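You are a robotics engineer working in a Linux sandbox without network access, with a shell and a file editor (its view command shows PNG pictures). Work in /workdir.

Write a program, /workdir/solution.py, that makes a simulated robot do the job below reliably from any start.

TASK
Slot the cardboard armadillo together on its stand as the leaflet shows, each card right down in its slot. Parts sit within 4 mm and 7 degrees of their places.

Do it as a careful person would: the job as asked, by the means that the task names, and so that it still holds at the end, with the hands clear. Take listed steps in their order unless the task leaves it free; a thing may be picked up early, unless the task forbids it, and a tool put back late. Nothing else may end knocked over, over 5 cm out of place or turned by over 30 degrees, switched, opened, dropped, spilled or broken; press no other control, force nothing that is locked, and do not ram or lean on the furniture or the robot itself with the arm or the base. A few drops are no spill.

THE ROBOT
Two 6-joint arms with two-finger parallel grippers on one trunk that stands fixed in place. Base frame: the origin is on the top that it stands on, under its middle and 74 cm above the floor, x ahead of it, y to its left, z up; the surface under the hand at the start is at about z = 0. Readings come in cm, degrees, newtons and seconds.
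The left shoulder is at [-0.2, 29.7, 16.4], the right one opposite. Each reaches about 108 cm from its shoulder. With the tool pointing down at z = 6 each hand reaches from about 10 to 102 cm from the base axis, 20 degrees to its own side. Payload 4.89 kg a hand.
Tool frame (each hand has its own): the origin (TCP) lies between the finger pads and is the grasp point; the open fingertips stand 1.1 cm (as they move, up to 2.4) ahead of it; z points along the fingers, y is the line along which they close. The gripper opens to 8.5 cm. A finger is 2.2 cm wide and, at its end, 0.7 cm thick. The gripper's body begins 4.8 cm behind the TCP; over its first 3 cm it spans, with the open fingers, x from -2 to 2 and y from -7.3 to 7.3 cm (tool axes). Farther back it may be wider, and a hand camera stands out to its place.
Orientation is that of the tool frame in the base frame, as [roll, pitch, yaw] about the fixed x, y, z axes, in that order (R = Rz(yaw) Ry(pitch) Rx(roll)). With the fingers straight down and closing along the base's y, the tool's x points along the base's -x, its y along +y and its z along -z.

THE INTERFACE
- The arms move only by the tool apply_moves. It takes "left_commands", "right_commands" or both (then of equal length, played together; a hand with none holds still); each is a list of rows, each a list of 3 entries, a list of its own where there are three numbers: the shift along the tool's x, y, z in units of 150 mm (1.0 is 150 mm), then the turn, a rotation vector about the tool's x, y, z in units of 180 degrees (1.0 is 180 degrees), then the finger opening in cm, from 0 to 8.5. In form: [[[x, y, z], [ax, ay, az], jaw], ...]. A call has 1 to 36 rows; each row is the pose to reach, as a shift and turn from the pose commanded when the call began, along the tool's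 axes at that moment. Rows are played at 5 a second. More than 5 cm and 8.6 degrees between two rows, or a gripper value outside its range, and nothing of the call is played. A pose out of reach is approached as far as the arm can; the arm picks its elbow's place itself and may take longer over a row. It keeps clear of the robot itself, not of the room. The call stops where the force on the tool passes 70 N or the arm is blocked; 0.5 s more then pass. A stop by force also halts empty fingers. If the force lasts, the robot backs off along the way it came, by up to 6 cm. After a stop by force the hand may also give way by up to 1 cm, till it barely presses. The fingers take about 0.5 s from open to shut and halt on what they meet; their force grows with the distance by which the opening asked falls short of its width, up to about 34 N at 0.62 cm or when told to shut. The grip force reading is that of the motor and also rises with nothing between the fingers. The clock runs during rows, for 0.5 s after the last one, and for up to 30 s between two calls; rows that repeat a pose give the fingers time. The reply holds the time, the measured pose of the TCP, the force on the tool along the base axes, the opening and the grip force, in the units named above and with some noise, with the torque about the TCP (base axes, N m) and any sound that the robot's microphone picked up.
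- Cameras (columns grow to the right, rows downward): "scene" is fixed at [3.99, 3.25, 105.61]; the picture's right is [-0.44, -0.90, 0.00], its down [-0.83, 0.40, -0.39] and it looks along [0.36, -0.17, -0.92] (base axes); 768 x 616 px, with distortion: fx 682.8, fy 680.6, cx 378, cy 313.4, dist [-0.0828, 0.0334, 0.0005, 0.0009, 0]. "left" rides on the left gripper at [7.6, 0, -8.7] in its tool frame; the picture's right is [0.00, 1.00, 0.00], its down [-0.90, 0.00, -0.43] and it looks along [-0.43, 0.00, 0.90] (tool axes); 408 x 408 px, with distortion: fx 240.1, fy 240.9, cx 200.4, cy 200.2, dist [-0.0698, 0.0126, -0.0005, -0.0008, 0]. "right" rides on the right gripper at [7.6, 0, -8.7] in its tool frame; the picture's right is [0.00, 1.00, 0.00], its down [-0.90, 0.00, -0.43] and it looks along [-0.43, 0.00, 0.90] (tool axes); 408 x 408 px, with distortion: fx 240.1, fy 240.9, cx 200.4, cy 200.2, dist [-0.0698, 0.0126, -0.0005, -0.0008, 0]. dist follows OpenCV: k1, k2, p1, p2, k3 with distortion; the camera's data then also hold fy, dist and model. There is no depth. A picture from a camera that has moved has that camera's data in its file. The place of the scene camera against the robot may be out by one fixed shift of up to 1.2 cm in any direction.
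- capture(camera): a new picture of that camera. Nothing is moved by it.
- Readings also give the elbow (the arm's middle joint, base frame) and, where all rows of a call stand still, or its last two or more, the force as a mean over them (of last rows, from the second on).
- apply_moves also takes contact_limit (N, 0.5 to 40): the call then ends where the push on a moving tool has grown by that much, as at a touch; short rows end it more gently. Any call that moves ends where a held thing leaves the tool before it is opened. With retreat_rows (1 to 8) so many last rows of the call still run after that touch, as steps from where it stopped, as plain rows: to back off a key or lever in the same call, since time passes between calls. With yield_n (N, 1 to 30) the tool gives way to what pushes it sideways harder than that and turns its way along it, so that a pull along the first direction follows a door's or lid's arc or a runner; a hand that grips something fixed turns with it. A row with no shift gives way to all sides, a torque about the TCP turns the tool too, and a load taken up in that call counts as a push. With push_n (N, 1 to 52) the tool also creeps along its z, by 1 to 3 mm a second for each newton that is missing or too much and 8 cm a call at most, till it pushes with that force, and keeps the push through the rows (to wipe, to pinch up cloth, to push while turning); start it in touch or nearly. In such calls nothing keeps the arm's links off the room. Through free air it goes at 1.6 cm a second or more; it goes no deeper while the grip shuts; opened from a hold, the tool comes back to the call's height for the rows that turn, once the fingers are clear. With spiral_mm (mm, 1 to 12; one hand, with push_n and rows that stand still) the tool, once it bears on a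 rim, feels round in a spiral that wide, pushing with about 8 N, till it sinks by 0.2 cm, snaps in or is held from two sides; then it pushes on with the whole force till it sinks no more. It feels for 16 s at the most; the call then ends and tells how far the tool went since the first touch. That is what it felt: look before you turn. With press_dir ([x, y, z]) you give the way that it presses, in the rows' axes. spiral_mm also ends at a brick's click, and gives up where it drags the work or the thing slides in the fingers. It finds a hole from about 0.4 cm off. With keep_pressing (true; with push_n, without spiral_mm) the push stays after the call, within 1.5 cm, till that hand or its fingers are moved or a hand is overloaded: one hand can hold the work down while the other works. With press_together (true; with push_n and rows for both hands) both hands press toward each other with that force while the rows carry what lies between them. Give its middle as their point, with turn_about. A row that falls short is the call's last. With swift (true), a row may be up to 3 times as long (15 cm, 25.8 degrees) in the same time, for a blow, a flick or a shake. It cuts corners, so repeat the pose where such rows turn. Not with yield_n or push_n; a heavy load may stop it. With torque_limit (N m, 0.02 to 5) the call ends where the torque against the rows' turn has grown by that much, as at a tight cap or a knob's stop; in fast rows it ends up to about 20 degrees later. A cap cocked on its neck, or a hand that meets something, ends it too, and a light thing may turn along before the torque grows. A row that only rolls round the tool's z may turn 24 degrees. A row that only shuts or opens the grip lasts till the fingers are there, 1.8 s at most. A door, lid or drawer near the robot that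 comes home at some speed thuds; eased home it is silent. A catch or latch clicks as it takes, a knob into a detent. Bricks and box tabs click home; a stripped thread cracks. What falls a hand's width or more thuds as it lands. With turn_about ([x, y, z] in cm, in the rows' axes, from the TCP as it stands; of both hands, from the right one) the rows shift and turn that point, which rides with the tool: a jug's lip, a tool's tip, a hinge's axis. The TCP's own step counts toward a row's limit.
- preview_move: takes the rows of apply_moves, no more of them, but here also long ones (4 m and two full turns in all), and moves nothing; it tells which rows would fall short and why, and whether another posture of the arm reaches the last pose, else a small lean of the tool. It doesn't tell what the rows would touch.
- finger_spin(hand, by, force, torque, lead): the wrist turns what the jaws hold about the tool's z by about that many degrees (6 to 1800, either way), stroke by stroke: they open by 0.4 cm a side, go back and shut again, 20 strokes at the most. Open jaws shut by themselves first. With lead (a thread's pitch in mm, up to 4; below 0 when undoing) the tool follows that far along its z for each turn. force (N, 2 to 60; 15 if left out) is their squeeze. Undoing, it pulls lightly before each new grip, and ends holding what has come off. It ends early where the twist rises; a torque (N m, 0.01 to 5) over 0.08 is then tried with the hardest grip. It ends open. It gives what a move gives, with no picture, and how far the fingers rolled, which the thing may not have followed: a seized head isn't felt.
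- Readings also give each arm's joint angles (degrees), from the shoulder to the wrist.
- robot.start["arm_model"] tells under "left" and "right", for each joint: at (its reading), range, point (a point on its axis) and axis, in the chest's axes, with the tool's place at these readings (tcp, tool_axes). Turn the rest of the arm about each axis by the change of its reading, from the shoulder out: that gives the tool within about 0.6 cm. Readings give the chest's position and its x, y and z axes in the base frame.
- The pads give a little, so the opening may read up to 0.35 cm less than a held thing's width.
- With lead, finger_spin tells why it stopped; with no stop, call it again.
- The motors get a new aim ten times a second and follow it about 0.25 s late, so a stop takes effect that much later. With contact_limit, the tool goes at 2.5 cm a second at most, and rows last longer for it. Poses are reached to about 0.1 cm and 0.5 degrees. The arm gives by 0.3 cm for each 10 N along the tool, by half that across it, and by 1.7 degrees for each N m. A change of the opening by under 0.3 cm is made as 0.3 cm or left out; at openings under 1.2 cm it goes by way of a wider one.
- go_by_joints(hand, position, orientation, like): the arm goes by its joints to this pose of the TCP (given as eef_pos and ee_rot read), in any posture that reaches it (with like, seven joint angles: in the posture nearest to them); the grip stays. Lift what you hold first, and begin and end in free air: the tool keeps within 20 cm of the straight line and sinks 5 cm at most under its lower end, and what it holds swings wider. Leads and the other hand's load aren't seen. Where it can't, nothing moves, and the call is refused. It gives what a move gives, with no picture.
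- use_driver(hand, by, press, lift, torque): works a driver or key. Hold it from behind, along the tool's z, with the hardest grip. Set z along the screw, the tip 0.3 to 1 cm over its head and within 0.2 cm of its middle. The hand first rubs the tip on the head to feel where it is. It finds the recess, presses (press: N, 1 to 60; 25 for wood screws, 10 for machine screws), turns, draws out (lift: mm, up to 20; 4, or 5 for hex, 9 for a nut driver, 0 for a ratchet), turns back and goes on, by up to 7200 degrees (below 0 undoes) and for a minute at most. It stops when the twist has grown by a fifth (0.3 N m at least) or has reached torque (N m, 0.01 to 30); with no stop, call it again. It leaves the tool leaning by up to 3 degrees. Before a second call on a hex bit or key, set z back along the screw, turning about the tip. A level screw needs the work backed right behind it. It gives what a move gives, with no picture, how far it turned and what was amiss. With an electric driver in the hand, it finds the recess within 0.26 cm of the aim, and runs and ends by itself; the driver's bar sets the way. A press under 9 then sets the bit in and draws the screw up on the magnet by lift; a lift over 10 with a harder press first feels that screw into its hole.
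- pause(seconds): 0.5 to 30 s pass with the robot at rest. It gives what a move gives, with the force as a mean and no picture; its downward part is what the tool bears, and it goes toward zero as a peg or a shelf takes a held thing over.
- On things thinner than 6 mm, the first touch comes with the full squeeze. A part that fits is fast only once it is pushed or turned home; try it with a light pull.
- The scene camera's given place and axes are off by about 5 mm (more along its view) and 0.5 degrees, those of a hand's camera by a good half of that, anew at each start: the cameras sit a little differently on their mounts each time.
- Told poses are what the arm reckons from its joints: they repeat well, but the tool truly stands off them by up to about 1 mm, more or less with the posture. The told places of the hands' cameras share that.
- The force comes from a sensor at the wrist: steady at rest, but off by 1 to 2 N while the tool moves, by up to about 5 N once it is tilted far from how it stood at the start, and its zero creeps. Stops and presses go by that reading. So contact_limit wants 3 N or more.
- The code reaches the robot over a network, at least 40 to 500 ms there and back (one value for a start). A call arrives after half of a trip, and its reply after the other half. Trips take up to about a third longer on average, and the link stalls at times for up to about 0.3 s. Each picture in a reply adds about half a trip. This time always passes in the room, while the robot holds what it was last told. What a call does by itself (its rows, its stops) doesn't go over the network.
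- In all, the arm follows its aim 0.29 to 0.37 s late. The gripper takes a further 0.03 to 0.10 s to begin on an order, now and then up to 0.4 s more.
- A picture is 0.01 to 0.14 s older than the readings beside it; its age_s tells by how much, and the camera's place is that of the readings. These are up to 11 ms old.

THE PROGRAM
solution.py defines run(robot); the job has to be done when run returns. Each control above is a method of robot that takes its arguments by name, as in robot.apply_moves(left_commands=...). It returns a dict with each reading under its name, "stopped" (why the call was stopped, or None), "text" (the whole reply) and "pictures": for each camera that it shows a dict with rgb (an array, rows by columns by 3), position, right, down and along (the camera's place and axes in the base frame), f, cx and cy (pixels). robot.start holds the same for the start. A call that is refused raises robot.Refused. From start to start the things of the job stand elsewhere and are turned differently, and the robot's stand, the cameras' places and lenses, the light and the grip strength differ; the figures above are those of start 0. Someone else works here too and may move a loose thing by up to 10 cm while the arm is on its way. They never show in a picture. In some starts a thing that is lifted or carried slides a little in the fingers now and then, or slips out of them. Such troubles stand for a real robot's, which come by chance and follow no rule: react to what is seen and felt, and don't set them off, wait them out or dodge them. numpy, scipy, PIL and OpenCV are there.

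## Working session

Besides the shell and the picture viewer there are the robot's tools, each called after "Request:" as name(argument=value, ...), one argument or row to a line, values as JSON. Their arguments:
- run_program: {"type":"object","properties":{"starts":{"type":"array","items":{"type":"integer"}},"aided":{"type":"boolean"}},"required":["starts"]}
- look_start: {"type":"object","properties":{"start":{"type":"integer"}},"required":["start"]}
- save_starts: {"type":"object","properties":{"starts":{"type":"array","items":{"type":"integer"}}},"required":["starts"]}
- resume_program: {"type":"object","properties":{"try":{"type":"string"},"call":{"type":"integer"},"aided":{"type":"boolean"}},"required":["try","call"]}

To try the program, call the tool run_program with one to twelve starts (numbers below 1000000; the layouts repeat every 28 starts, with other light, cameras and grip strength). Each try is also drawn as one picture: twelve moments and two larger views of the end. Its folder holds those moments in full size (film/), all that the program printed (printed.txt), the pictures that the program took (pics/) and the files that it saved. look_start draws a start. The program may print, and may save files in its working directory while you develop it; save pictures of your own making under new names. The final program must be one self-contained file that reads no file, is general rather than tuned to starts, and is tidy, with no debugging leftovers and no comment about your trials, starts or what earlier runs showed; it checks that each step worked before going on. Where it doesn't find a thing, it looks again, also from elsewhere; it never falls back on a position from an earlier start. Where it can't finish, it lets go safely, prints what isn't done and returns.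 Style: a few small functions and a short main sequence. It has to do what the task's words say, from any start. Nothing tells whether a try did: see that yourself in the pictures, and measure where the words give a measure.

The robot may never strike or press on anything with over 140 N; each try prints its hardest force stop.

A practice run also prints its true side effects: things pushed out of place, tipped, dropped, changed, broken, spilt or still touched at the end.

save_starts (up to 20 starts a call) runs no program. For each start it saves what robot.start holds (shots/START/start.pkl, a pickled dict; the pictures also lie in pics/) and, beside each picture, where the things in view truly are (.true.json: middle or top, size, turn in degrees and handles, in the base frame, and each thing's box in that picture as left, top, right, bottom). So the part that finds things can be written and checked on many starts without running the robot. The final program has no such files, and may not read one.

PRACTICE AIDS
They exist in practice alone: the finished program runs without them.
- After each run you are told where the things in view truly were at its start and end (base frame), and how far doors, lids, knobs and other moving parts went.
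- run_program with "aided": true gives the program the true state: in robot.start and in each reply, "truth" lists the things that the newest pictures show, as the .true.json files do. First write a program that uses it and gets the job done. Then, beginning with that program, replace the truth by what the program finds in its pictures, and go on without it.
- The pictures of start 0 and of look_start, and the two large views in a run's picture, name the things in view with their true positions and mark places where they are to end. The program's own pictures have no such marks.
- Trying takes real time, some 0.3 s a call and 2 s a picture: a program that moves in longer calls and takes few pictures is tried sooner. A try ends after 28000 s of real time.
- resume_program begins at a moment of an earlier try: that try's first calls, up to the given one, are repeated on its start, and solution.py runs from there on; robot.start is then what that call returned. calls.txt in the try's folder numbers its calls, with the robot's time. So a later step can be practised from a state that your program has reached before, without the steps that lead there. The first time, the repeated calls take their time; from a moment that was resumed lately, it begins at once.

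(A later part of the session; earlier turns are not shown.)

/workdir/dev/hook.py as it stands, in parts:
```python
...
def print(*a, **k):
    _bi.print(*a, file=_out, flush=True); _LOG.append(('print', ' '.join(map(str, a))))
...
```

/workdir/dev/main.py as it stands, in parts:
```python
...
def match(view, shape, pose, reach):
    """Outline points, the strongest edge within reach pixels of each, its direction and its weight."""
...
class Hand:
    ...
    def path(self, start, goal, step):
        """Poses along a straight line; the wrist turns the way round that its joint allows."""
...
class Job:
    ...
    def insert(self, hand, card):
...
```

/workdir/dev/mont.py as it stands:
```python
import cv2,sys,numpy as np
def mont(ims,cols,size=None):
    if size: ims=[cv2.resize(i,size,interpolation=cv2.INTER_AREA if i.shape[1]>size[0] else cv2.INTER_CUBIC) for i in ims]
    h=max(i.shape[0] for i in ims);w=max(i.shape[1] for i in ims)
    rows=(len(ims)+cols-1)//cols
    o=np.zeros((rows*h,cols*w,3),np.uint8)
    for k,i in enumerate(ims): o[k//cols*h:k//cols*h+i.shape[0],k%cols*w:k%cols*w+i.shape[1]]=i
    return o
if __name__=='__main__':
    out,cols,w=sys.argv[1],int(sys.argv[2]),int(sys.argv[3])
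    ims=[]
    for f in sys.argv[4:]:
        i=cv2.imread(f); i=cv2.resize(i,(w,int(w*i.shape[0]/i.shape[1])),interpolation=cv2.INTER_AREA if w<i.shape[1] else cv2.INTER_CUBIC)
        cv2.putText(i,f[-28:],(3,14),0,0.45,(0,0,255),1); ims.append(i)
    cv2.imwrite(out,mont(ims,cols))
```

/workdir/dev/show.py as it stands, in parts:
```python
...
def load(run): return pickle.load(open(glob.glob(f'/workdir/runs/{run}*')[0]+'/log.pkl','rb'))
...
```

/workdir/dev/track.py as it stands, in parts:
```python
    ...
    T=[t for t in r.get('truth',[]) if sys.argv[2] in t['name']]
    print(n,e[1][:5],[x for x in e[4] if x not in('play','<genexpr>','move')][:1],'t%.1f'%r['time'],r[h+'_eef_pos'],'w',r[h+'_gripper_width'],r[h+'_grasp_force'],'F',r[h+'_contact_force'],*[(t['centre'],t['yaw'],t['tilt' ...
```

```bash
cd /workdir; sed -n 420,860p dev/main.py
```

```text
# ---------------------------------------------------------------- moving

class Hand:
    reading = None
    spot = None  # where the card in work was last held or seen, once it has left its holder

    def __init__(self, robot, name, side):
        self.robot, self.name, self.side = robot, name, side
        self.jaw, self.fix, self.held, self.centre = 8.5, np.eye(4), None, -35 * side
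        self.home, self.ahead = upright((40, 52 * side, 34)), upright((56, 38 * side, 42))

    def read(self, what):
        return Hand.reading[f'{self.name}_{what}']

    @property
    def pose(self):
        return frame(self.read('eef_pos'), Rot.from_euler('xyz', self.read('ee_rot'), degrees=True).as_rotvec(degrees=True))

    def twist(self, pose):
        return abs(heading(pose, self.centre) - self.centre)

    def path(self, start, goal, step):
        """Poses along a straight line; the wrist turns the way round that its joint allows."""
        yaws = [heading(pose, self.centre) for pose in (start, goal)]
        tilts = [frame(turn=(0, 0, -yaw)) @ pose for yaw, pose in zip(yaws, (start, goal))]
        tilt = Rot.from_matrix((inv(tilts[0]) @ tilts[1])[:3, :3]).as_rotvec(degrees=True)
        shift, yaw = goal[:3, 3] - start[:3, 3], yaws[1] - yaws[0]
        n = int(max(norm(shift) / step, (abs(yaw) + norm(tilt)) / 8)) + 1
        return [frame(shift * t) @ start @ frame(turn=start[2, :3] * yaw * t) @ frame(turn=tilt * t) for t in np.arange(1, n + 1) / n]

    def rows(self, poses):
        steps = [inv(self.pose) @ pose for pose in poses]
        return {self.name + '_commands': [[(s[:3, 3] / 15).tolist(), (Rot.from_matrix(s[:3, :3]).as_rotvec() / np.pi).tolist(), self.jaw]
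                                          for s in steps]}

    def reaches(self, *poses):
        return 'fall short' not in self.robot.preview_move(**self.rows(poses))['text']

    def play(self, poses, **limits):
        """One call; False if a touch ended it."""
        Hand.reading = self.robot.apply_moves(**self.rows(poses), **limits)
        if self.held is not None:
            Hand.spot = self.pose[:3, 3]
            if not self.holds():
                self.held = None
                raise Setback('it slipped out of the fingers')
        if Hand.reading['stopped'] and not limits:
            raise Setback(Hand.reading['stopped'])
        return not Hand.reading['stopped']

    def move(self, *goals, step=4.0, **limits):
        """Goes through the poses; True if it got to the last one."""
        poses = [self.pose]
        for goal in goals:
            poses += self.path(poses[-1], goal, step)
        poses = poses[1:] + poses[-1:]
        return all(self.play(poses[k:k + 36], **limits) for k in range(0, len(poses), 36)) and apart(self.pose, goals[-1]) < 0.4

    def push_down(self, goal, force):
        """Goes slowly down to just under goal; gives how far over it the hand was stopped."""
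        self.move(raised(goal, -0.5), step=0.3, contact_limit=force)
        return self.pose[2, 3] - goal[2, 3]

    def grip(self, opening):
        self.jaw, self.held = opening, None
        self.play([self.pose] * 3)

    def holds(self):
        width = self.read('gripper_width')
        return 0.3 < width < 0.8 if self.jaw == 0 else width > self.jaw + 0.1 and self.read('grasp_force') > 6

    def release(self):
        self.grip(min(self.jaw + 1.6, 8.5))

    def approach(self, grasp, opening):
        self.jaw, back = opening, grasp @ frame((0, 0, -8))
        self.move(at_height(back, max(20, back[2, 3] + 4)), back)

    def take(self, pose, tool, opening):
        """Grips the card at pose by its faces."""
        self.approach(pose @ tool, opening)
        if not self.move(pose @ tool, contact_limit=6):
            raise Setback('the fingers could not get round it')
        self.grip(0)
        if not self.holds():
            raise Setback('it was not between the fingers')
        self.held = inv(self.pose) @ pose

    def pinch(self, pose, grip):
        """Grips the lying card at pose by its edges, no harder than need be; the fingertips feel for what it lies on."""
        grasp = pose @ grip.tool
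        self.approach(grasp, min(grip.width + 0.9, 8.5))
        advance = tip_ahead(grip.width) - tip_ahead(self.jaw)
        if self.move(grasp @ frame((0, 0, -1)), contact_limit=6):
            self.move(grasp @ frame((0, 0, advance + 0.5)), step=0.2, contact_limit=3.5)
        print('  touch %.2f' % (advance - (inv(grasp) @ self.pose)[2, 3]))
        if (inv(grasp) @ self.pose)[2, 3] < advance - 0.35:
            raise Setback('the fingers could not get round its edges')
        self.move(self.pose @ frame((0, 0, -advance)))
        while not self.holds() or self.read('grasp_force') < 15:
            if self.jaw < grip.width - 1:
                raise Setback('it was not between the fingers')
            self.grip(self.jaw - 0.35)
        print('  pinched', round(grip.width, 2), self.read('gripper_width'), self.read('grasp_force'))
        self.held = inv(self.pose) @ pose

    def go_home(self):
        if apart(self.pose, self.home) > 1:
            self.move(at_height(self.pose, max(self.pose[2, 3], 25)), self.home)

    def look(self):
        return View(self.robot.capture(camera=self.name)['pictures'][self.name], self.fix)


# ---------------------------------------------------------------- the job

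class Job:
    def __init__(self, robot):
        Hand.reading = robot.start
        self.left, self.right = self.hands = Hand(robot, 'left', 1), Hand(robot, 'right', -1)
        self.places, self.fitted = {}, {}

    def other(self, hand):
        return self.right if hand is self.left else self.left

    @property
    def body(self):
        return self.places['stand'] @ self.fitted['body card'] if 'body card' in self.fitted else None

    def rest(self, card):
        return self.places[card.board] @ frame((*card.holder, 0.3))

    def clutter(self, card):
        """Shape and pose of all that stands about, but for this card."""
        things = [(BASES.get(name, LEAFLET), pose) for name, pose in self.places.items()]
        for other in steps(True):
            things += [(HOLDER, self.rest(other) @ frame((x, 0, 0.65))) for x in ((-6, 6) if other.shape is BODY else (0,))]
            if other.name in self.fitted:
                things.append((other.shape, self.places['stand'] @ self.fitted[other.name]))
            elif other.name != card.name:
                things.append((other.shape, self.rest(other)))
        return things

    def scan(self, hand, name, guess):
        """Looks for the stand or a board in the part of the table round guess."""
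        for aside, yaw in ((0, 0), (0, -60 * hand.side), (10, 0), (-10, 0)):
            hand.move(upright(guess[:3, 3] * (1, 1, 0) + (0, aside, 35), yaw))
            pose = locate(hand.look(), BASES[name], guess, 22, 90 if name == 'stand' else 42)
            if pose is not None:
                return pose
        raise Failed(f'the {name} is nowhere to be seen')

    def find(self, hand, name, yaw, height=26):
        """Measures the stand or a board from right over it, following it if it has been moved."""
        for _ in range(4):
            last = self.places[name]
            hand.move(upright((*last[:2, 3], height), yaw) @ frame((-3, 0, 0)))
            pose = locate(hand.look(), BASES[name], last, 12, 24)
            self.places[name] = self.scan(hand, name, last) if pose is None else pose
            if pose is not None and apart(pose, last) < 2:
                return pose
        raise Failed(f'the {name} cannot be measured')

    def calibrate(self, hand):
        for _ in range(3):
            stand, views = self.find(hand, 'stand', hand.centre), []
            for yaw, z, aside in ((0, 24, 9), (0, 24, -9), (-120, 24, 0), (-120, 14, 0), (-30, 14, 0), (60, 14, 0), (130, 14, 0)):
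                hand.move(upright((*stand[:2, 3], z), hand.centre + yaw) @ frame((0, aside, 0)))
                views.append(hand.look())
            fix = calibrate(views, stand)
            if fix is not None:
                hand.fix = fix
                return
        raise Failed(f'the {hand.name} camera gives no steady view of the stand')

    def survey(self):
        for hand in self.hands:
            hand.move(at_height(hand.pose, 35), hand.home)
        for hand, name, y in ((self.left, 'body board', 20), (self.right, 'band board', -30)):
            self.places[name] = self.scan(hand, name, frame((33, y, 0.3)))
            if hand is self.left:
                self.places['stand'] = self.scan(hand, 'stand', frame((35, -6, 1.2)))
                self.places['leaflet'] = locate_leaflet(hand.look())
                print('  locate leaflet', self.places['leaflet'][0, 3])
            self.calibrate(hand)
            hand.go_home()

    def obstacles(self, card):
        return np.vstack([shape.skin(pose) for shape, pose in self.clutter(card)])

    def make_way(self, hand, pose):
        """Turns the other arm's shoulder away from where this hand is to reach."""
        if pose[0, 3] < 36 and pose[1, 3] * hand.side < -10:
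            self.other(hand).move(self.other(hand).ahead)

    def pick(self, hand, card):
        hand.jaw = 2.0
        self.find(hand, card.board, heading(self.places[card.board]), 24)
        rest = self.rest(card)
        hand.move(upright((36, 0.7 * rest[1, 3], 22)))
        self.make_way(hand, rest)
        lean = next((lean for lean in (0, -15, -25) if hand.reaches(rest @ bite(card, lean))), -35)
        print(card.name, hand.name, 'lean', lean)
        hand.take(rest, bite(card, lean), 2.0)
        hand.move(raised(hand.pose, 3), step=1.0)
        hand.move(frame((np.clip(32 - rest[0, 3], 0, 5), 0, 0)) @ at_height(hand.pose, 19))

    def seek(self, card):
        """Pose of a fallen card, from four sides; the places nearest to where it was lost are searched first."""
        spots = [Hand.spot[:2]] + sorted(product((24, 46), (-50, -25, 0, 25, 50)), key=lambda spot: norm(spot - Hand.spot[:2]))
        for _ in range(13):
            spot, views = np.array(spots.pop(0) if spots else Hand.spot[:2]), []
            hand = self.left if spot[1] > 0 else self.right
            self.other(hand).go_home()
            hand.jaw = 8.5
            for yaw in (-135, -45, 45, 135):
                over = upright((*spot, 22), hand.centre + yaw) @ frame((10, 0, 0))
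                over[:2, 3] = np.clip(over[:2, 3], (24, -55), (self.places['leaflet'][0, 3] - 3, 55))
                hand.move(over)
                views.append(hand.look())
            pose = locate_fallen(views, card.shape, spot, self.clutter(card), self.rest(card))
            if pose is not None:
                Hand.spot = place(pose, card.shape.middle)
                if norm(Hand.spot[:2] - spot) < 8:
                    hand.go_home()
                    return pose
                spots.insert(0, Hand.spot[:2])
        raise Failed(f'the {card.name} has fallen and is nowhere to be seen')

    def plan(self, hand, card, pose, tried):
        """The best way to take a loose card: which hand, which grip, and where the working hand can then take it over."""
        points = np.vstack([self.obstacles(card), TABLE.skin(frame((*Hand.spot[:2], 0)))]) - (0, 0, 0.25)
        points, plans = points[norm(points[:, :2] - Hand.spot[:2], axis=1) < 17], []
        for grip in (*face_grips(card), *edge_grips(card)):
            grasp = pose @ grip.tool
            if grasp[2, 2] < -0.64 and (free := room(points, grasp, min(grip.width + 0.9, 8.5))) > 0.1:
                cost = grip.cost + 8 * max(0, 1 - free) + 15 * (1 + grasp[2, 2]) + 20 * sum(norm(grasp - old) < 1.5 for old in tried)
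                taker = frame(turn=(0, 0, 180 * (grip.tool[1, 2] * hand.side > 0))) @ bite(card)
                spare = room(place(taker, GRIPPER), grip.tool, grip.width) if grip.width > 1 else 0
                plans.append((cost + 30 * (not grip.ready), hand, grip, None))
                plans.append((cost + 3 * max(0, 1.5 - spare), self.other(hand), grip, taker) if spare > 0.25 else (cost + 30, self.other(hand), grip, None))
        plans.sort(key=lambda plan: plan[0])
        for cost, picker, grip, taker in plans[:10] + plans[10::len(plans) // 30 + 1]:
            self.make_way(picker, pose)
            if picker.reaches(pose @ grip.tool @ frame((0, 0, -8)), pose @ grip.tool):
                print('  plans', f'{len(plans)}:{cost:.0f}{picker.name[0]}{"R" if grip.ready else "F" if grip.width < 1 else "E"}{"" if taker is None else "H"}')
                tried.append(pose @ grip.tool)
                return picker, grip, taker
        raise Failed(f'the {card.name} lies where it cannot be taken')

    def draw_out(self, hand, card):
        """Lifts a loose card, first drawing it out sideways if it lies under the model."""
        x, y, z = place(inv(self.places['stand']) @ hand.pose @ hand.held, card.shape.points).T
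        side, start = np.sign(y.mean()), raised(hand.pose, 0.8)
        under = self.body is not None and abs(x).min() < 15 and z.min() < 3.4
        out = frame(self.places['stand'][:3, 1] * side * max(0, 5.6 - (y * side).min()) * under) @ start
        hand.move(start, out, raised(out, 3), step=1.0, contact_limit=8)
        hand.move(at_height(hand.pose, max(22, hand.pose[2, 3] + 4)))

    def lay_down(self, hand, card):
        """Lets the card go on the clearest bit of the table."""
        points = self.obstacles(card)
        spots = np.array(list(product(np.arange(18, self.places['leaflet'][0, 3]), range(-24, 25))))
        clear = KDTree(points[points[:, 2] > 0.9, :2]).query(spots)[0]
        spot = spots[np.argmax(np.minimum(clear, 10) - 0.1 * np.hypot(spots[:, 0] - 30, spots[:, 1]))]
        tool = upright((*spot, 0), 0, 0, -25 * hand.side * (hand.jaw == 0))
        tool = raised(tool, -place(tool @ hand.held, card.shape.points)[:, 2].min())
        print('  lay', spot, clear[np.argmax(np.minimum(clear, 10) - 0.1 * np.hypot(spots[:, 0] - 30, spots[:, 1]))].round(1))
        hand.move(at_height(tool, 26), raised(tool, 3))
        hand.push_down(tool, 4)
        hand.release()
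        hand.move(hand.pose @ frame((0, 0, -9)), step=1.5)

    def hand_over(self, giver, hand, card, taker):
        """The giver holds the card out by its edges, and the hand takes it by its faces."""
        grasp = upright((32, 4 * hand.side, 26), -20 * hand.side, 0, -45 * hand.side)
        offer = grasp @ inv(taker) @ inv(giver.held)
        giver.move(at_height(giver.pose, offer[2, 3]), offer)
        hand.take(giver.pose @ giver.held, taker, 1.9)
        giver.release()
        giver.move(giver.pose @ frame((0, 0, -8)))

    def retrieve(self, hand, card, tried):
        """Gets a fallen card into the hand, or at least to a better place."""
        pose = self.seek(card)
        picker, grip, taker = self.plan(hand, card, pose, tried)
        if Hand.spot[2] > 7 and self.body is not None:
            self.hold_body(self.other(picker))
        if grip.width > 1:
            picker.pinch(pose, grip)
        else:
            picker.take(pose, grip.tool, 1.4)
        self.draw_out(picker, card)
        if taker is not None:
            self.hand_over(picker, hand, card, taker)
        elif picker is not hand or not grip.ready:
            self.lay_down(picker, card)

    def inspect(self, hand, card):
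        """Measures the card's pose in the hand, as the other hand's camera sees it beside the finger pads."""
        eye = self.other(hand)
        eye.jaw = 8.5
        for x in (38, 32, 44):
            hand.move(upright((x, 21 * hand.side, 27), -35 * hand.side, 0, -28 * hand.side))
            middle = place(hand.pose @ hand.held, card.shape.middle)
            eye.move(upright(middle, 55 * hand.side, 27) @ frame((1.0, 0, -9.4)))
            view = eye.look()
            eye.move(eye.home)
            tool, _ = refine([view], PADS, hand.pose, (0, 2), (3, 2))
            pose = locate_card(view, card.shape, tool @ hand.held)
            if pose is not None:
                hand.held = inv(tool) @ pose
                return
        raise Setback('it cannot be made out in the hand')

    def seat(self, card, flip):
        """Where the card belongs, by the stand."""
        base = self.places['stand'] if self.body is None else self.body @ frame((0, 0, -3.4))
        return base @ frame((card.s, 0, card.z - 1.2), (0, 0, 90 * (card.shape is not BODY) + flip))

    def hold_body(self, hand):
        """Holds the body card by the end on this hand's side, so that it cannot tip."""
        s = 12.9 * np.sign(self.body[1, 0] * hand.side)
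        end = self.body @ frame((s, 0, 0.2), (0, 0, 180 * (s < 0)))
        grasp = end @ upright((0, 0, 0), 0, -18) @ frame((0, 0, -TIP))
        if hand.twist(grasp) > 125:
            grasp = end @ upright((0, 0, TIP), 180)
        hand.jaw = 2.0
        hand.move(at_height(grasp, 25), raised(grasp, 3.5))
        if not hand.move(grasp, contact_limit=6):
            raise Setback('the other hand could not get round the body card')
        hand.grip(0)
        if not hand.holds():
            raise Setback('the other hand missed the body card')

    def sight(self, hand, card, flip):
        """The card's seat as seen from close over it."""
        view = hand.look()
        if self.body is None:
            stand = locate(view, STAND, self.places['stand'], 2, 6)
            if stand is None:
                raise Setback('the stand has been moved')
            self.places['stand'] = stand
            return self.seat(card, flip)
        body, share = refine([view], BODY.part(BODY.points[:, 0] * np.sign(card.s) >= abs(card.s) - 2), self.body, (1, 5), (3, 2), 1.0)
        d = inv(self.body) @ body
        print('  body share %.2f' % share, (place(d, np.array([card.s, 0, 0])) - (card.s, 0, 0))[:2].round(2), round(heading(d), 2))
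        if share < 0.3:
            raise Setback('the body card is not where it was')
        return body @ inv(self.body) @ self.seat(card, flip)

    def lower(self, hand, card, seat):
        """Pushes the held card into its slot, trying a little to each side where it is blocked."""
        force, slack = (6, 0.06) if card.shape is LEG else (12, 0.13)
        gap = card.lead
        for x, y in ((0, 0), (0, 1), (0, -1), (1.5, 0), (-1.5, 0), (0, 2), (0, -2)):
            aim = seat @ frame((x * slack, y * slack, 0)) @ inv(hand.held)
            if not hand.move(raised(aim, gap + 0.4), contact_limit=force):
                break
            gap = hand.push_down(aim, force)
            print('  seat', (inv(seat) @ hand.pose @ hand.held)[:3, 3].round(2), bool(Hand.reading['stopped']))
            if gap > 0.7 and card.shape is LEG:
                hand.play([hand.pose] * 2, push_n=8, spiral_mm=3, press_dir=(-hand.pose[2, :3]).tolist())
                gap = hand.pose[2, 3] - aim[2, 3]
                print('  spiral', (inv(seat) @ hand.pose @ hand.held)[:3, 3].round(2), Hand.reading['text'].split('chest axes')[-1][-250:])
            if gap < 0.7:
                return
        raise Setback('it does not go into its slot')

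    def press(self, hand, card, seat):
        """Lets go, and pushes on the card's top with the shut fingertips to feel that it is right down."""
        points = card.shape.points
        top = upright(place(seat, np.array([0, 0, points[abs(points[:, 0]) < 1.15, 2].max() + TIP])), heading(hand.pose))
        hand.grip(1.3)
        hand.move(at_height(hand.pose, top[2, 3] + 2.5), step=1.5)
        hand.jaw = 0
        hand.move(raised(top, 2.5), raised(top, 1.2))
        proud = hand.push_down(top, 12)
        print('  press %.2f' % proud, bool(Hand.reading['stopped']))
        if abs(proud) > 0.3:
            raise Setback('it is not right down in its slot')

    def insert(self, hand, card):
        flip = min((0, 180), key=lambda flip: hand.twist(self.seat(card, flip) @ inv(hand.held)))
        self.find(hand, 'stand', heading(self.seat(card, flip) @ inv(hand.held)))
        goal = self.seat(card, flip) @ inv(hand.held)
        hand.move(at_height(goal, 26), raised(goal, {LEG: 8.5, BODY: 6}.get(card.shape, 15 - card.z)))
        if abs(card.s) > 4:
            self.hold_body(self.other(hand))
        seat = self.sight(hand, card, flip)
        self.lower(hand, card, seat)
        self.press(hand, card, seat)
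        self.fitted[card.name] = inv(self.places['stand']) @ seat

    def withdraw(self):
        """The hands go home; one that holds the body card lets go last."""
        for hand in sorted(self.hands, key=lambda hand: hand.holds() and hand.held is None):
            if hand.held is None and hand.holds():
                hand.release()
            hand.go_home()

    def fit(self, card):
        if self.body is None:
            hand = self.left
        else:
            hand = self.left if abs(card.s) > 4 and card.s * self.body[1, 0] > 0 else self.right
        Hand.spot, tried = None, []
        for _ in range(10):
            try:
                if self.other(hand).held is not None:
                    self.lay_down(self.other(hand), card)
                    continue
                if Hand.spot is None:
                    self.pick(hand, card)
                elif hand.held is None:
                    self.retrieve(hand, card, tried)
                    continue
                self.inspect(hand, card)
                if sits_well(card, hand.held):
                    return self.insert(hand, card)
                print('bad bite')
                self.lay_down(hand, card)
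            except Setback as setback:
                print(f'{card.name}: {setback}')
            finally:
                self.withdraw()
        raise Failed(f'the {card.name} could not be fitted')


def run(robot):
    job = Job(robot)
    try:
        job.survey()
        for card in steps(True)[:3]:
            job.fit(card)
        for card in steps(job.body[1, 0] > 0)[3:]:
            job.fit(card)
    except (Failed, Setback) as trouble:
        print('not done:', trouble)
```

```bash
cd /workdir/dev; cat hook.py drop.py mk.sh mkd.sh; cat drep.py rep.py jump.py; cat arm.py; ls ../runs | tail -40; du -sh ../runs; df -h /workdir | tail -1
```

```text
# ======== development hook (not part of the solution)
import pickle as _pk, traceback as _tb, builtins as _bi, sys as _sys
_LOG = []
_out = open('out.txt', 'w')
def print(*a, **k):
    _bi.print(*a, file=_out, flush=True); _LOG.append(('print', ' '.join(map(str, a))))
class _Tap:
    def __init__(s, r): s._r = r; s.start = r.start; s.Refused = r.Refused; _LOG.append(('start', r.start))
    def __getattr__(s, n):
        f = getattr(s._r, n)
        def g(**k):
            r = f(**k); fr = _sys._getframe(1); st = []
            while fr and len(st) < 9: st.append(fr.f_code.co_name); fr = fr.f_back
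            _LOG.append(('call', n, k, r, st))
            if r.get('stopped') and 'contact_limit' not in k and 'push_n' not in k: print('   STOP', r['stopped'][:200])
            if n == 'apply_moves':
                extra = [l for l in r['text'].split('\n') if any(w in l for w in ('sound', 'reach', 'heard', 'left the', 'slip'))]
                if extra: print('   NOTE', [x for x in st if x not in('play','<genexpr>','move')][0], extra[0][:220])
            return r
        return g
def _wrap(name):
    f = globals()[name]
    def g(views, shape, pose, *a, **k):
        r = f(views, shape, pose, *a, **k)
        for view in views: _LOG.append(('fit', name, _sys._getframe(1).f_code.co_name, view.pic, view.pose, (shape.points, shape.normals, shape.rims, shape.half), pose, r))
        return r
    globals()[name] = g
_wrap('refine')
_run = run
def run(robot):
    try: _run(_Tap(robot))
    except Exception: print(_tb.format_exc()[-1500:]); _bi.print('CRASH')
    finally: _pk.dump(_LOG, open('log.pkl', 'wb'))


# ======== development: drops made on purpose, to practise the recovery
_DROP = dict(left=None, job=None, rng=None)
_play = Hand.play
def _dropping_play(self, poses, **limits):
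    D = _DROP
    if self.held is not None and self.jaw == 0 and D['left'] is not None and not limits and not any(_sys._getframe(k).f_code.co_name in ('go_home','lay_down') for k in range(1,5)):
        if D['left'] < len(poses):
            k = D['left']; D['left'] = None
            rows = self.rows(poses[:k + 2])
            for r in rows[self.name + '_commands'][k:]: r[2] = 1.6
            self.robot.apply_moves(**rows)
            Hand.reading = self.robot.apply_moves(**{self.name + '_commands': [[[0, 0, 0], [0, 0, 0], 0]] * 4})
            f = _sys._getframe(1); st = []
            while f: st.append(f.f_code.co_name); f = f.f_back
            print('DROP', [x for x in st if x in ('pick', 'inspect', 'find', 'insert', 'fit')][0], self.pose[:3, 3].round(1))
            return _play(self, [self.pose])
        D['left'] -= len(poses)
    return _play(self, poses, **limits)
Hand.play = _dropping_play
_fit = Job.fit
def _dropping_fit(self, card):
    D = _DROP
    if D['rng'] is None: D['rng'] = np.random.default_rng(SEED + int(abs(Hand.reading['left_eef_pos'][0] + self.places['stand'][0, 3] + self.places['stand'][1, 3]) * 10) // 10)
    first = card.shape in (LEG, BODY)
    D['left'] = int(D['rng'].integers(0, 42)) if D['rng'].random() < (P_FIRST if first else P_REST) else None
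    try: _fit(self, card)
    except Failed as e:
        print('GAVE UP', e)
        if first: raise
        for h in self.hands:
            if h.held is not None: h.move(upright((48, 56 * h.side, 20))); h.grip(2.0); h.go_home()
        self.fitted[card.name] = frame((0, 0, -50))
        D['lost'] = D.get('lost', 0) + 1
        if D['lost'] > 0: raise
Job.fit = _dropping_fit
_lf = locate_fallen
def _nm(s): return ([k for k, v in globals().items() if v is s] + [k for k, v in BASES.items() if v is s])[0]
def locate_fallen(views, shape, spot, things, rest):
    r = _lf(views, shape, spot, things, rest)
    _LOG.append(('fallen', _nm(shape), [(v.pic, v.pose) for v in views], spot, [(_nm(s), p) for s, p in things], rest, r, Hand.reading.get('truth')))
    return r
#!/bin/sh
cd /workdir; cat dev/main.py dev/hook.py > solution.py; python3 -c "import ast;ast.parse(open('solution.py').read())"
#!/bin/sh
# mkd.sh SEED P_FIRST P_REST
cd /workdir; (cat dev/main.py dev/hook.py; echo "SEED, P_FIRST, P_REST = $1, $2, $3"; cat dev/drop.py) > solution.py; python3 -c "import ast;ast.parse(open('solution.py').read())"
"""report of drops in a batch"""
import sys; sys.path.insert(0,'/workdir/dev')
from show import *
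import re
for d in sorted(glob.glob(f'/workdir/runs/{sys.argv[1]}*'),key=lambda d:int(d.split('start')[1])):
    if len(sys.argv)>2 and d.split('start')[1] not in sys.argv[2:]: continue
    print('==',d[14:],end='')
    n=0; prev=None
    for e in pickle.load(open(d+'/log.pkl','rb')):
        if e[0]=='call':
            n+=1
            m=re.search(r'[^.\n]*leant on[^\n]*',e[3].get('text',''))
            if m: print(' <lean@%d %s>'%(n,m[0][-22:]),end='')
        if e[0]!='print': continue
        l=e[1]
        m=re.match(r'(.*) (left|right) lean (-?\d+)',l)
        if m and not any(x[0]=='print' for x in []) : pass
        if m: print('\n',''.join(w[0] for w in m[1].split()).upper()+m[2][0],'@%d'%n,end='')
        elif l.startswith('DROP'): print(' D:'+l.split()[1][:4],end='')
        elif l.startswith('  fallen'):
            v=[float(x) for x in re.findall(r'-?\d+\.?\d*',l)]; print(' F%.2f(%.0f,%.0f,%.1f t%d)'%tuple(v[:5]),end='')
        elif l.startswith(('  plans','  touch')): print(' '+l.split()[0][0]+l.split()[1],end='')
        elif l.startswith('  pinched'): print(' P%s/%s'%tuple(l.split()[1:3]),end='')
        elif l.startswith('  held'):
            v=[float(x) for x in re.findall(r'-?\d+\.\d*',l)]
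            if v[0]<0.65 or abs(v[1])>0.5 or abs(v[2])>0.5 or abs(v[3])>4: print(' H%s'%','.join(map(str,v)),end='')
        elif l.startswith('  press'): print(' ok' if abs(float(l.split()[1]))<0.3 else ' proud'+l.split()[1],end='')
        elif l.startswith('  seat'):
            z=float(re.search(r'\[(.*?)\]',l)[1].split()[2])
            if abs(z)>0.3: print(' B%.1f'%z,end='')
        elif l.startswith('  spiral'): print(' S',end='')
        elif l.startswith(('  locate','  body','cal','   STOP')) or 'slipped' in l or 'left the tool' in l: pass
        elif l.startswith('   NOTE'): print(' <reach@%d>'%n if 'reach' in l else '',end='')
        else: print(' <'+(l.split(': ',1)[-1] if len(l)<200 else l)[-(34 if len(l)<200 else 200):]+'>',end='')
    print()
"""short report of a batch"""
import sys,glob,re,json
for d in sorted(glob.glob(f'/workdir/runs/{sys.argv[1]}*'),key=lambda d:int(d.split('start')[1])):
    T=open(d+'/out.txt').read(); out=[]
    for l in T.split('\n'):
        m=re.match(r'(.*) (left|right) lean (-?\d+)',l)
        if m:
            out.append(''.join(w[0] for w in m[1].split()).upper()+m[2][0]+('/'+m[3] if m[3]!='0' else ''))
        elif l.startswith('  seat') or l.startswith('  spiral'):
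            v=re.search(r'\[(.*?)\]',l)[1].split()
            if abs(float(v[2]))>0.25 or 'spiral' in l[:9]: out[-1]+='(%s%s)'%('B' if 'seat' in l[:7] else 'S',v[2])
        elif l.startswith('  press'):
            if abs(float(l.split()[1]))>0.15: out[-1]+='(P%s)'%l.split()[1]
        elif l.startswith('  held'):
            v=[float(x) for x in re.findall(r'-?\d+\.\d*',l)]
            if v[0]<0.65 or abs(v[1])>0.4 or abs(v[2])>0.3 or abs(v[3])>2.5: out[-1]+='(H%s)'%','.join(map(str,v))
        elif l.startswith('  locate'):
            v=[float(x) for x in re.findall(r'-?\d+\.\d*',l)]
            if out and (min(v[:2])<0.35 or max(map(abs,v[2:4]))>0.5): out.append('<'+l.strip()+'>')
        elif l.startswith('  body'):
            if float(l.split()[2])<0.4: out[-1]+='(b%s)'%l.split()[2]
        elif re.match(r'   NOTE',l): out.append('<'+l[8:].replace(' hand out of reach, approached as far as the arm can','')[:130]+'>')
        elif not re.match(r'cal|$|   STOP|\w+[ _].*: [\[\d]',l): out.append('<'+l.strip()[:150]+'>')
    print(d[14:],' '.join(out), open(d+'/calls.txt').read().split('\n')[-2].split()[1])
"""jump.py RUN from to : things whose truth changes between calls"""
import sys; sys.path.insert(0,'/workdir/dev')
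from show import *
L=pickle.load(open(f'/workdir/runs/{sys.argv[1]}/log.pkl','rb')); n=0; last=[]
for e in L:
    on=int(sys.argv[2])<=n<=int(sys.argv[3])
    if e[0]=='print' and on and not e[1].startswith(('  locate','   NOTE')): print('     |',e[1][:110])
    if e[0]!='call': continue
    n+=1; r=e[3]
    if 'truth' not in r or e[1]!='apply_moves': continue
    ch=[t for t in r['truth'] if 'tilt' in t and t['name'] in [u['name'] for u in last] and not any(u['name']==t['name'] and norm(np.subtract(u['centre'],t['centre']))<0.25 for u in last)]
    last=r['truth']
    h=[k for k in e[2] if 'commands' in k][0].split('_')[0]
    if on: print(n,[x for x in e[4] if x not in('play','<genexpr>','move','_dropping_play')][0],h[0],np.round(r[h+'_eef_pos'],1),r[h+'_gripper_width'],*[(t['name'][:10],*t['centre'],t['tilt']) for t in ch][:4],'STOP' if r.get('stopped') else '')


def upright(at, yaw=0.0, lean=0.0, roll=0.0):
    """Tool pose pointing down; its camera looks toward yaw, the fingers tip that way by lean."""
    return frame(at, (0, 0, yaw)) @ frame(turn=(roll, 0, 0)) @ frame(turn=(0, 180 - lean, 0))


def shifted(pose, by):
    return frame(by) @ pose


def heading(pose, centre=0.0):
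    return (np.degrees(np.arctan2(-pose[0, 1], pose[1, 1])) - centre + 180) % 360 - 180 + centre


class Hand:
    reading = None

    def __init__(self, robot, name, side):
        self.robot, self.name, self.side = robot, name, side
        self.jaw, self.fix = 8.5, np.eye(4)

    def read(self, what):
        return Hand.reading[f'{self.name}_{what}']

    @property
    def pose(self):
        return frame(self.read('eef_pos'), Rot.from_euler('xyz', self.read('ee_rot'), degrees=True).as_rotvec(degrees=True))

    def path(self, start, goal, step):
        """Poses along a straight line; the wrist turns the way its joint allows."""
        yaws = [heading(pose, -35 * self.side) for pose in (start, goal)]
        tilts = [frame(turn=(0, 0, -yaw))[:3, :3] @ pose[:3, :3] for yaw, pose in zip(yaws, (start, goal))]
        tilt = Rot.from_matrix(tilts[0].T @ tilts[1]).as_rotvec(degrees=True)
        shift = goal[:3, 3] - start[:3, 3]
        n = int(max(np.linalg.norm(shift) / step, (abs(yaws[1] - yaws[0]) + np.linalg.norm(tilt)) / 8)) + 1
        return [frame(shift * t) @ start @ frame(turn=start[2, :3] * (yaws[1] - yaws[0]) * t) @ frame(turn=tilt * t)
                for t in np.arange(1, n + 1) / n]

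    def rows(self, poses):
        steps = [inv(self.pose) @ pose for pose in poses]
        return {self.name + '_commands': [[(s[:3, 3] / 15).tolist(), (Rot.from_matrix(s[:3, :3]).as_rotvec() / np.pi).tolist(), self.jaw]
                                          for s in steps]}

    def move(self, *goals, step=4.0, **limits):
        poses = [self.pose]
        for goal in goals:
            poses += self.path(poses[-1], goal, step)
        poses = poses[1:] + poses[-1:]
        for k in range(0, len(poses), 36):
            Hand.reading = self.robot.apply_moves(**self.rows(poses[k:k + 36]), **limits)
            if Hand.reading['stopped']:
                return False
        return True

    def grip(self, opening):
        self.jaw = opening
        Hand.reading = self.robot.apply_moves(**{self.name + '_commands': [[[0, 0, 0], [0, 0, 0], opening]] * 3})

    def look(self):
        return View(self.robot.capture(camera=self.name)['pictures'][self.name], self.fix)
014_start2
015_start16
015_start2
015_start7
015_start9
016_start7
017_start0
017_start10
017_start13
017_start16
017_start19
017_start21
017_start3
017_start4
017_start5
017_start7
018_start0
018_start1
018_start13
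018_start16
018_start19
018_start2
018_start21
018_start3
018_start4
018_start7
019_start16
020_start5
021_start12
021_start16
021_start22
021_start4
021_start5
021_start8
022_start10
022_start14
022_start21
022_start24
022_start6
022_start9
2.4G	../runs
/dev/vda        252G  3.8G   78G   5% /
```

```bash
cd /workdir/dev; cat > joints.py <<'E'
"""joints.py RUN from to : joint angles, elbow, pose and text per call"""
import sys; sys.path.insert(0,'/workdir/dev')
from show import *
import re
L=pickle.load(open(f'/workdir/runs/{sys.argv[1]}/log.pkl','rb')); n=0
for e in L:
    on=int(sys.argv[2])<=n<=int(sys.argv[3])
    if e[0]=='print' and on and not e[1].startswith(('  locate','   NOTE')): print('     |',e[1][:110])
    if e[0]!='call': continue
    n+=1; r=e[3]
    if not(int(sys.argv[2])<=n<=int(sys.argv[3])) or e[1]=='capture': continue
    hs=[k for k in e[2] if 'commands' in k]; h=hs[0].split('_')[0] if hs else e[2].get('hand')
    if e[1]=='preview_move': print(n,'preview',h[0],r['text'][:160].replace('\n',' ')); continue
    extra=r['text'].split('chest axes')[-1].split('\n',1)[-1][:0]
    m=[l[:150] for l in r['text'].split('\n') if not re.match(r'\w+[ _]?\w* ?\w*: [\[\d-]',l)]
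    print(n,[x for x in e[4] if x not in('play','<genexpr>','move','_dropping_play')][0],h[0],len(e[2][hs[0]]) if hs else '',np.round(r[h+'_eef_pos'],1),np.round(r[h+'_ee_rot']),'q',np.round(r[h+'_joint angles']),'el',np.round(r[h+'_elbow']),'F',np.round(norm(r[h+'_contact_force'])),m)
E
python3 joints.py 022_start6 80 97; python3 - <<'E'
import pickle,pprint
s=pickle.load(open('/workdir/shots/0/start.pkl','rb'))
pprint.pprint(s['arm_model'],width=200)
E
```

```text
80 approach r 16 [ 46.8 -10.7  10.1] [179.   0. 176.] q [ 22.  11.   0. 116. 128.  90.  26.] el [ 13. -38.  58.] F 0.0 ["right joints allow a turn about the tool's z of: [150.0, -200.0]"]
81 pinch r 3 [ 46.9 -10.7   3.2] [179.   0. 176.] q [ 22.  19.   0. 120. 139.  90.  26.] el [ 18. -36.  57.] F 1.0 ["right joints allow a turn about the tool's z of: [150.0, -200.0]"]
82 pinch r 11 [ 46.9 -10.7   1.7] [180.   0. 176.] q [ 22.  20.   0. 120. 141.  90.  26.] el [ 19. -36.  56.] F 0.0 ["right joints allow a turn about the tool's z of: [150.0, -200.0]", "stopped in row 10 (right hand): the force on the tool changed by as much as was asked; the commanded pose now lies on the row's line, as far along as "]
     |   touch -0.15
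83 pinch r 2 [ 46.9 -10.7   1.9] [180.   0. 176.] q [ 22.  20.   0. 120. 141.  90.  26.] el [ 19. -36.  56.] F 1.0 ["right joints allow a turn about the tool's z of: [150.0, -200.0]"]
84 grip r 3 [ 46.9 -10.7   1.9] [180.   0. 176.] q [ 22.  20.   0. 120. 141.  90.  26.] el [ 19. -36.  56.] F 1.0 ["right joints allow a turn about the tool's z of: [150.0, -200.0]"]
85 grip r 3 [ 46.9 -10.7   1.9] [180.   0. 176.] q [ 22.  20.   0. 120. 141.  90.  26.] el [ 19. -36.  56.] F 1.0 ["right joints allow a turn about the tool's z of: [150.0, -200.0]"]
86 grip r 3 [ 46.9 -10.7   2. ] [180.   0. 176.] q [ 22.  20.   0. 120. 140.  90.  26.] el [ 19. -36.  56.] F 1.0 ["right joints allow a turn about the tool's z of: [150.0, -200.0]"]
     |   pinched 5.8 5.8 16.9
87 draw_out r 7 [ 46.9 -10.7   5.8] [180.   0. 176.] q [ 22.  16.   0. 118. 134.  90.  26.] el [ 16. -37.  57.] F 1.0 ["right joints allow a turn about the tool's z of: [150.0, -200.0]"]
88 draw_out r 6 [ 46.9 -10.8  22. ] [180.   0. 176.] q [ 22.   3.   0. 106. 109.  90.  26.] el [  8. -40.  59.] F 1.0 ["right joints allow a turn about the tool's z of: [150.0, -200.0]"]
89 hand_over r 29 [33.2  1.8 23.5] [  0. -58.  63.] q [ 49.  68.   0.  42. -13. 102.   8.] el [ 31. -12.  32.] F 8.0 ["right hand out of reach, approached as far as the arm can: row 27 (row 27: the arm would meet the robot's body; short by 1.0 cm and 8.0 degrees)", "right joints allow a turn about the tool's z of: [0.0, -120.0]", 'the right wrist leant on something, up to 55 N', 'hardest press of base, trunk or arm so far: 55 N']
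90 approach l 15 [35.1  5.7 33.6] [-148.   -0.  153.] q [ 17. -11.   0. 106.  88.  58. -11.] el [-2. 44. 58.] F 1.0 ["left joints allow a turn about the tool's z of: [160.0, -180.0]", 'the right wrist leant on something, up to 52 N', 'hardest press of base, trunk or arm so far: 55 N']
91 take l 4 [33.3  2.  26.7] [-148.   -0.  153.] q [ 23.  -8.   0. 114. 103.  58.  -4.] el [ 0. 44. 58.] F 1.0 ["left joints allow a turn about the tool's z of: [50.0, 0.0]", 'the right wrist leant on something, up to 35 N', 'hardest press of base, trunk or arm so far: 55 N']
92 grip l 3 [33.3  1.9 26.7] [-148.    0.  153.] q [ 23.  -8.   0. 114. 104.  58.  -4.] el [ 0. 44. 58.] F 2.0 ["left joints allow a turn about the tool's z of: [170.0, -180.0]", 'the right wrist leant on something, up to 31 N', 'hardest press of base, trunk or arm so far: 55 N']
93 grip r 3 [33.1  1.9 23.4] [  0. -57.  63.] q [ 49.  68.   0.  42. -13. 102.   8.] el [ 31. -12.  32.] F 8.0 ["right joints allow a turn about the tool's z of: [160.0, -120.0]", 'the right wrist leant on something, up to 33 N', 'hardest press of base, trunk or arm so far: 55 N']
94 hand_over r 3 [33.1  1.9 23.4] [  0. -57.  63.] q [ 49.  68.   0.  42. -13. 102.   8.] el [ 31. -12.  32.] F 8.0 ["right joints allow a turn about the tool's z of: [160.0, -120.0]", 'the right wrist leant on something, up to 32 N', 'hardest press of base, trunk or arm so far: 55 N', 'stopped in row 1 (right hand): the arm was blocked (hand on something outside); the commanded pose is now the measured one']
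     |    STOP stopped in row 1 (right hand): the arm was blocked (hand on something outside); the commanded pose is 
     | first leg card: stopped in row 1 (right hand): the arm was blocked (hand on something outside); the commanded 
95 go_home l 15 [35.4 17.3 28.9] [-157.    1.  161.] q [  4. -22.   0. 118.  90.  68. -16.] el [-10.  42.  56.] F 17.0 ["left joints allow a turn about the tool's z of: [150.0, -190.0]", 'the right wrist leant on something, up to 165 N', 'hardest press of base, trunk or arm so far: 138 N', 'stopped in row 7 (right hand): the force on the tool passed its limit at 162 N (the readings are from after the stop); the commanded pose is now the m']
     |    STOP stopped in row 7 (right hand): the force on the tool passed its limit at 162 N (the readings are from 
     | not done: it slipped out of the fingers
{'left': {'at': [26.86, 18.83, 0.0, 70.22, 89.1, 89.95, 26.88],
          'axis': [[0.0, 0.0, -1.0], [0.4518, 0.8921, 0.0], [0.0, 0.0, 0.0], [0.4518, 0.8921, 0.0], [-0.4518, -0.8921, 0.0], [0.8921, -0.4518, 0.0008], [-0.0003, 0.0012, 1.0]],
          'point': [[6.0, 42.0, 0.0], [-0.23, 29.69, 0.0], [-0.23, 29.69, 0.0], [17.92, 35.18, 40.23], [52.89, 17.47, 40.88], [47.15, 6.14, 40.88], [56.07, 1.61, 30.89]],
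          'range': [[-170.0, 170.0], [-95.0, 112.0], [0.0, 0.0], [2.0, 164.0], [-66.0, 273.0], [-170.0, 170.0], [-175.0, 175.0]],
          'slides': [False, False, False, False, False, False, False],
          'tcp': [56.08, 1.59, 16.68],
          'tool_axes': [[-1.0, -0.0004, -0.0003], [-0.0004, 1.0, -0.0012], [0.0003, -0.0012, -1.0]]},
 'right': {'at': [-27.61, -7.04, 0.0, 101.65, 94.71, 90.08, -27.73],
           'axis': [[0.0, 0.0, 1.0], [0.4635, 0.8861, 0.0], [0.0, 0.0, 0.0], [0.4635, 0.8861, 0.0], [-0.4635, -0.8861, 0.0], [-0.8861, 0.4635, -0.0017], [0.0008, -0.002, -1.0]],
           'point': [[6.0, -42.0, 0.0], [12.4, -29.77, 0.0], [12.4, -29.77, 0.0], [1.71, -38.97, 42.18], [36.33, -57.08, 39.03], [42.22, -45.82, 39.03], [51.09, -50.48, 29.05]],
           'range': [[-170.0, 170.0], [-95.0, 112.0], [0.0, 0.0], [2.0, 164.0], [-66.0, 273.0], [-170.0, 170.0], [-175.0, 175.0]],
           'slides': [False, False, False, False, False, False, False],
           'tcp': [51.1, -50.51, 14.84],
           'tool_axes': [[-1.0, -0.0021, -0.0008], [-0.0021, 1.0, -0.002], [0.0008, -0.002, -1.0]]}}
```

```bash
cd /workdir/dev; for s in 9 21 14 24 10; do echo == $s; python3 joints.py 022_start$s 0 999 | grep ' hand_over ' | cut -c1-130; done; echo; for s in 5 8 12; do python3 joints.py 021_start$s 0 999 | grep ' hand_over ' | cut -c1-130; done; ls ../runs/021_start5; grep -n "taker = " ../runs/021_start5/*.py
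```

```text
== 9
107 hand_over r 36 [38.  10.1 22.9] [-158.   87.  139.] q [ 64.  57.   0.  40.  12. 143. 175.] el [21. -9. 39.] F 3.0 ['right hand
== 21
354 hand_over l 36 [31.6  2.1 20.4] [-113.   70.  -73.] q [ 69.  24.   0. 101.  60. 161. 175.] el [12. 26. 55.] F 5.0 ['left hand 
== 14
280 hand_over r 36 [28.6  1.6 21.7] [ -0. -53.  62.] q [51. 66.  0. 53. -9. 98.  7.] el [ 30. -11.  34.] F 6.0 ["right joints allo
281 hand_over r 3 [29.   1.6 22.4] [ -0. -50.  66.] q [ 52.  66.   0.  53. -12. 100.   9.] el [ 30. -11.  34.] F 6.0 ["right hand 
310 hand_over r 28 [28.7  1.5 21.7] [ -0. -53.  65.] q [ 52.  66.   0.  53.  -9. 100.   8.] el [ 29. -11.  34.] F 7.0 ["right hand
347 hand_over r 29 [28.8  2.4 22.7] [ -5. -53.  72.] q [ 52.  66.   0.  50. -11. 100.  12.] el [ 29. -11.  34.] F 6.0 ["right hand
352 hand_over r 3 [28.8  2.4 22.6] [ -5. -53.  72.] q [ 52.  66.   0.  50. -11. 100.  12.] el [ 29. -11.  33.] F 6.0 ["right hand 
== 24
141 hand_over r 36 [28.4  3.5 25.2] [  8. -84.  18.] q [41. 52.  0. 53.  9. 76. -3.] el [ 31. -19.  43.] F 5.0 ["right joints allo
168 hand_over r 29 [30.8  3.1 23. ] [ -0. -55.  65.] q [ 52.  69.   0.  44. -14. 101.   8.] el [ 30. -11.  32.] F 5.0 ["right hand
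173 hand_over r 3 [30.8  3.3 22.7] [  1. -54.  64.] q [ 52.  69.   0.  43. -14. 101.   7.] el [ 30. -10.  32.] F 19.0 ["right join
== 10

374 hand_over r 12 [29.4  1.5 24.7] [ 142.   27. -169.] q [ 33. -14.   0. 139. 163.  64.  22.] el [ -3. -47.  58.] F 2.0 ["right j
375 hand_over l 14 [33.4  8.  30.2] [-135.   -0.  160.] q [  8. -18.   0. 119.  89.  46. -17.] el [-7. 43. 57.] F 1.0 ["left joint
376 hand_over l 3 [32.   4.1 26. ] [-135.   -0.  160.] q [ 14. -14.   0. 124. 104.  45.  -8.] el [-4. 44. 58.] F 2.0 ["left joints
379 hand_over r 3 [27.4 -3.8 30.3] [ 142.   27. -169.] q [ 25. -32.   0. 138. 141.  59.  14.] el [-15. -51.  53.] F 2.0 ["right jo
517 hand_over l 22 [28.9 -0.7 24.5] [170. -44. -56.] q [ 32. -16.   0. 140. 163.  65. 162.] el [-4. 48. 57.] F 1.0 ["left joints a
518 hand_over r 14 [33.4 -8.  30.3] [ 135.   -0. -160.] q [  8. -18.   0. 118.  88.  46. -18.] el [ -7. -43.  57.] F 3.0 ["right j
519 hand_over r 3 [32.1 -4.  26. ] [ 135.   -0. -160.] q [ 14. -14.   0. 124. 104.  45.  -8.] el [ -4. -44.  58.] F 3.0 ["right jo
522 hand_over l 3 [26.9  4.6 30.2] [170. -44. -56.] q [ 24. -34.   0. 139. 140.  60. 154.] el [-16.  51.  52.] F 1.0 ["left joints
220 hand_over r 23 [28.5  0.  23.1] [180. -45.  70.] q [ 32. -16.   0. 142. 165.  64. 151.] el [ -4. -47.  57.] F 2.0 ["right join
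221 hand_over l 14 [33.4  8.  30.2] [-135.    0.  160.] q [  8. -18.   0. 119.  89.  46. -17.] el [-7. 43. 57.] F 3.0 ["left joint
222 hand_over l 3 [32.   4.1 26. ] [-135.    0.  160.] q [ 14. -14.   0. 124. 104.  45.  -8.] el [-4. 44. 58.] F 3.0 ["left joints
225 hand_over r 3 [26.4 -5.2 28.8] [180. -45.  70.] q [ 23. -35.   0. 141. 141.  59. 143.] el [-17. -51.  51.] F 3.0 ["right joint
178 hand_over l 27 [30.9  1.9 22.7] [-150.  -36. -115.] q [ 26. -17.   0. 143. 162.  60. 110.] el [-5. 47. 57.] F 2.0 ["left joint
179 hand_over r 14 [33.4 -8.  30.2] [ 135.   -0. -160.] q [  8. -18.   0. 118.  88.  46. -17.] el [ -7. -43.  57.] F 1.0 ["right j
180 hand_over r 3 [32. -4. 26.] [ 135.    0. -160.] q [ 14. -14.   0. 124. 105.  45.  -8.] el [ -4. -44.  58.] F 2.0 ["right joint
183 hand_over l 3 [28.9  7.1 28.3] [-150.  -35. -115.] q [ 16. -36.   0. 142. 136.  55. 100.] el [-18.  48.  51.] F 2.0 ["left joi
281 hand_over l 23 [27.1 -2.5 24.2] [-136.    8. -167.] q [ 38. -14.   0. 139. 166.  68.  55.] el [-2. 48. 58.] F 2.0 ["left joint
282 hand_over r 13 [33.4 -8.  30.4] [ 135.    0. -160.] q [  8. -18.   0. 118.  88.  46. -18.] el [ -7. -43.  57.] F 2.0 ["right j
283 hand_over r 3 [32.  -4.1 26. ] [ 135.    0. -160.] q [ 14. -14.   0. 124. 104.  45.  -8.] el [ -4. -44.  58.] F 2.0 ["right jo
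286 hand_over l 4 [25.1  2.8 29.9] [-136.    8. -167.] q [ 31. -32.   0. 139. 145.  64.  49.] el [-14.  53.  53.] F 2.0 ["left joi
379 hand_over r 26 [28.7  0.4 23. ] [-180.  -45.   70.] q [ 32. -15.   0. 142. 165.  64. 151.] el [ -4. -47.  57.] F 2.0 ["right j
380 hand_over l 14 [33.4  8.  30.3] [-135.   -0.  160.] q [  8. -18.   0. 118.  88.  46. -18.] el [-7. 43. 57.] F 2.0 ["left joint
381 hand_over l 3 [32.   4.  25.9] [-135.    0.  160.] q [ 14. -14.   0. 125. 105.  45.  -8.] el [-4. 44. 58.] F 3.0 ["left joints
384 hand_over r 3 [26.7 -4.9 28.6] [-180.  -45.   70.] q [ 23. -34.   0. 141. 142.  59. 143.] el [-16. -51.  52.] F 2.0 ["right jo
calls.txt
film
film.png
log.pkl
out.txt
pics
printed.txt
solution.py
564:            taker = frame(turn=(0, 0, 180 * (grip[1, 2] * hand.side > 0))) @ bite(card)
624:        width, grip, taker = plan
```

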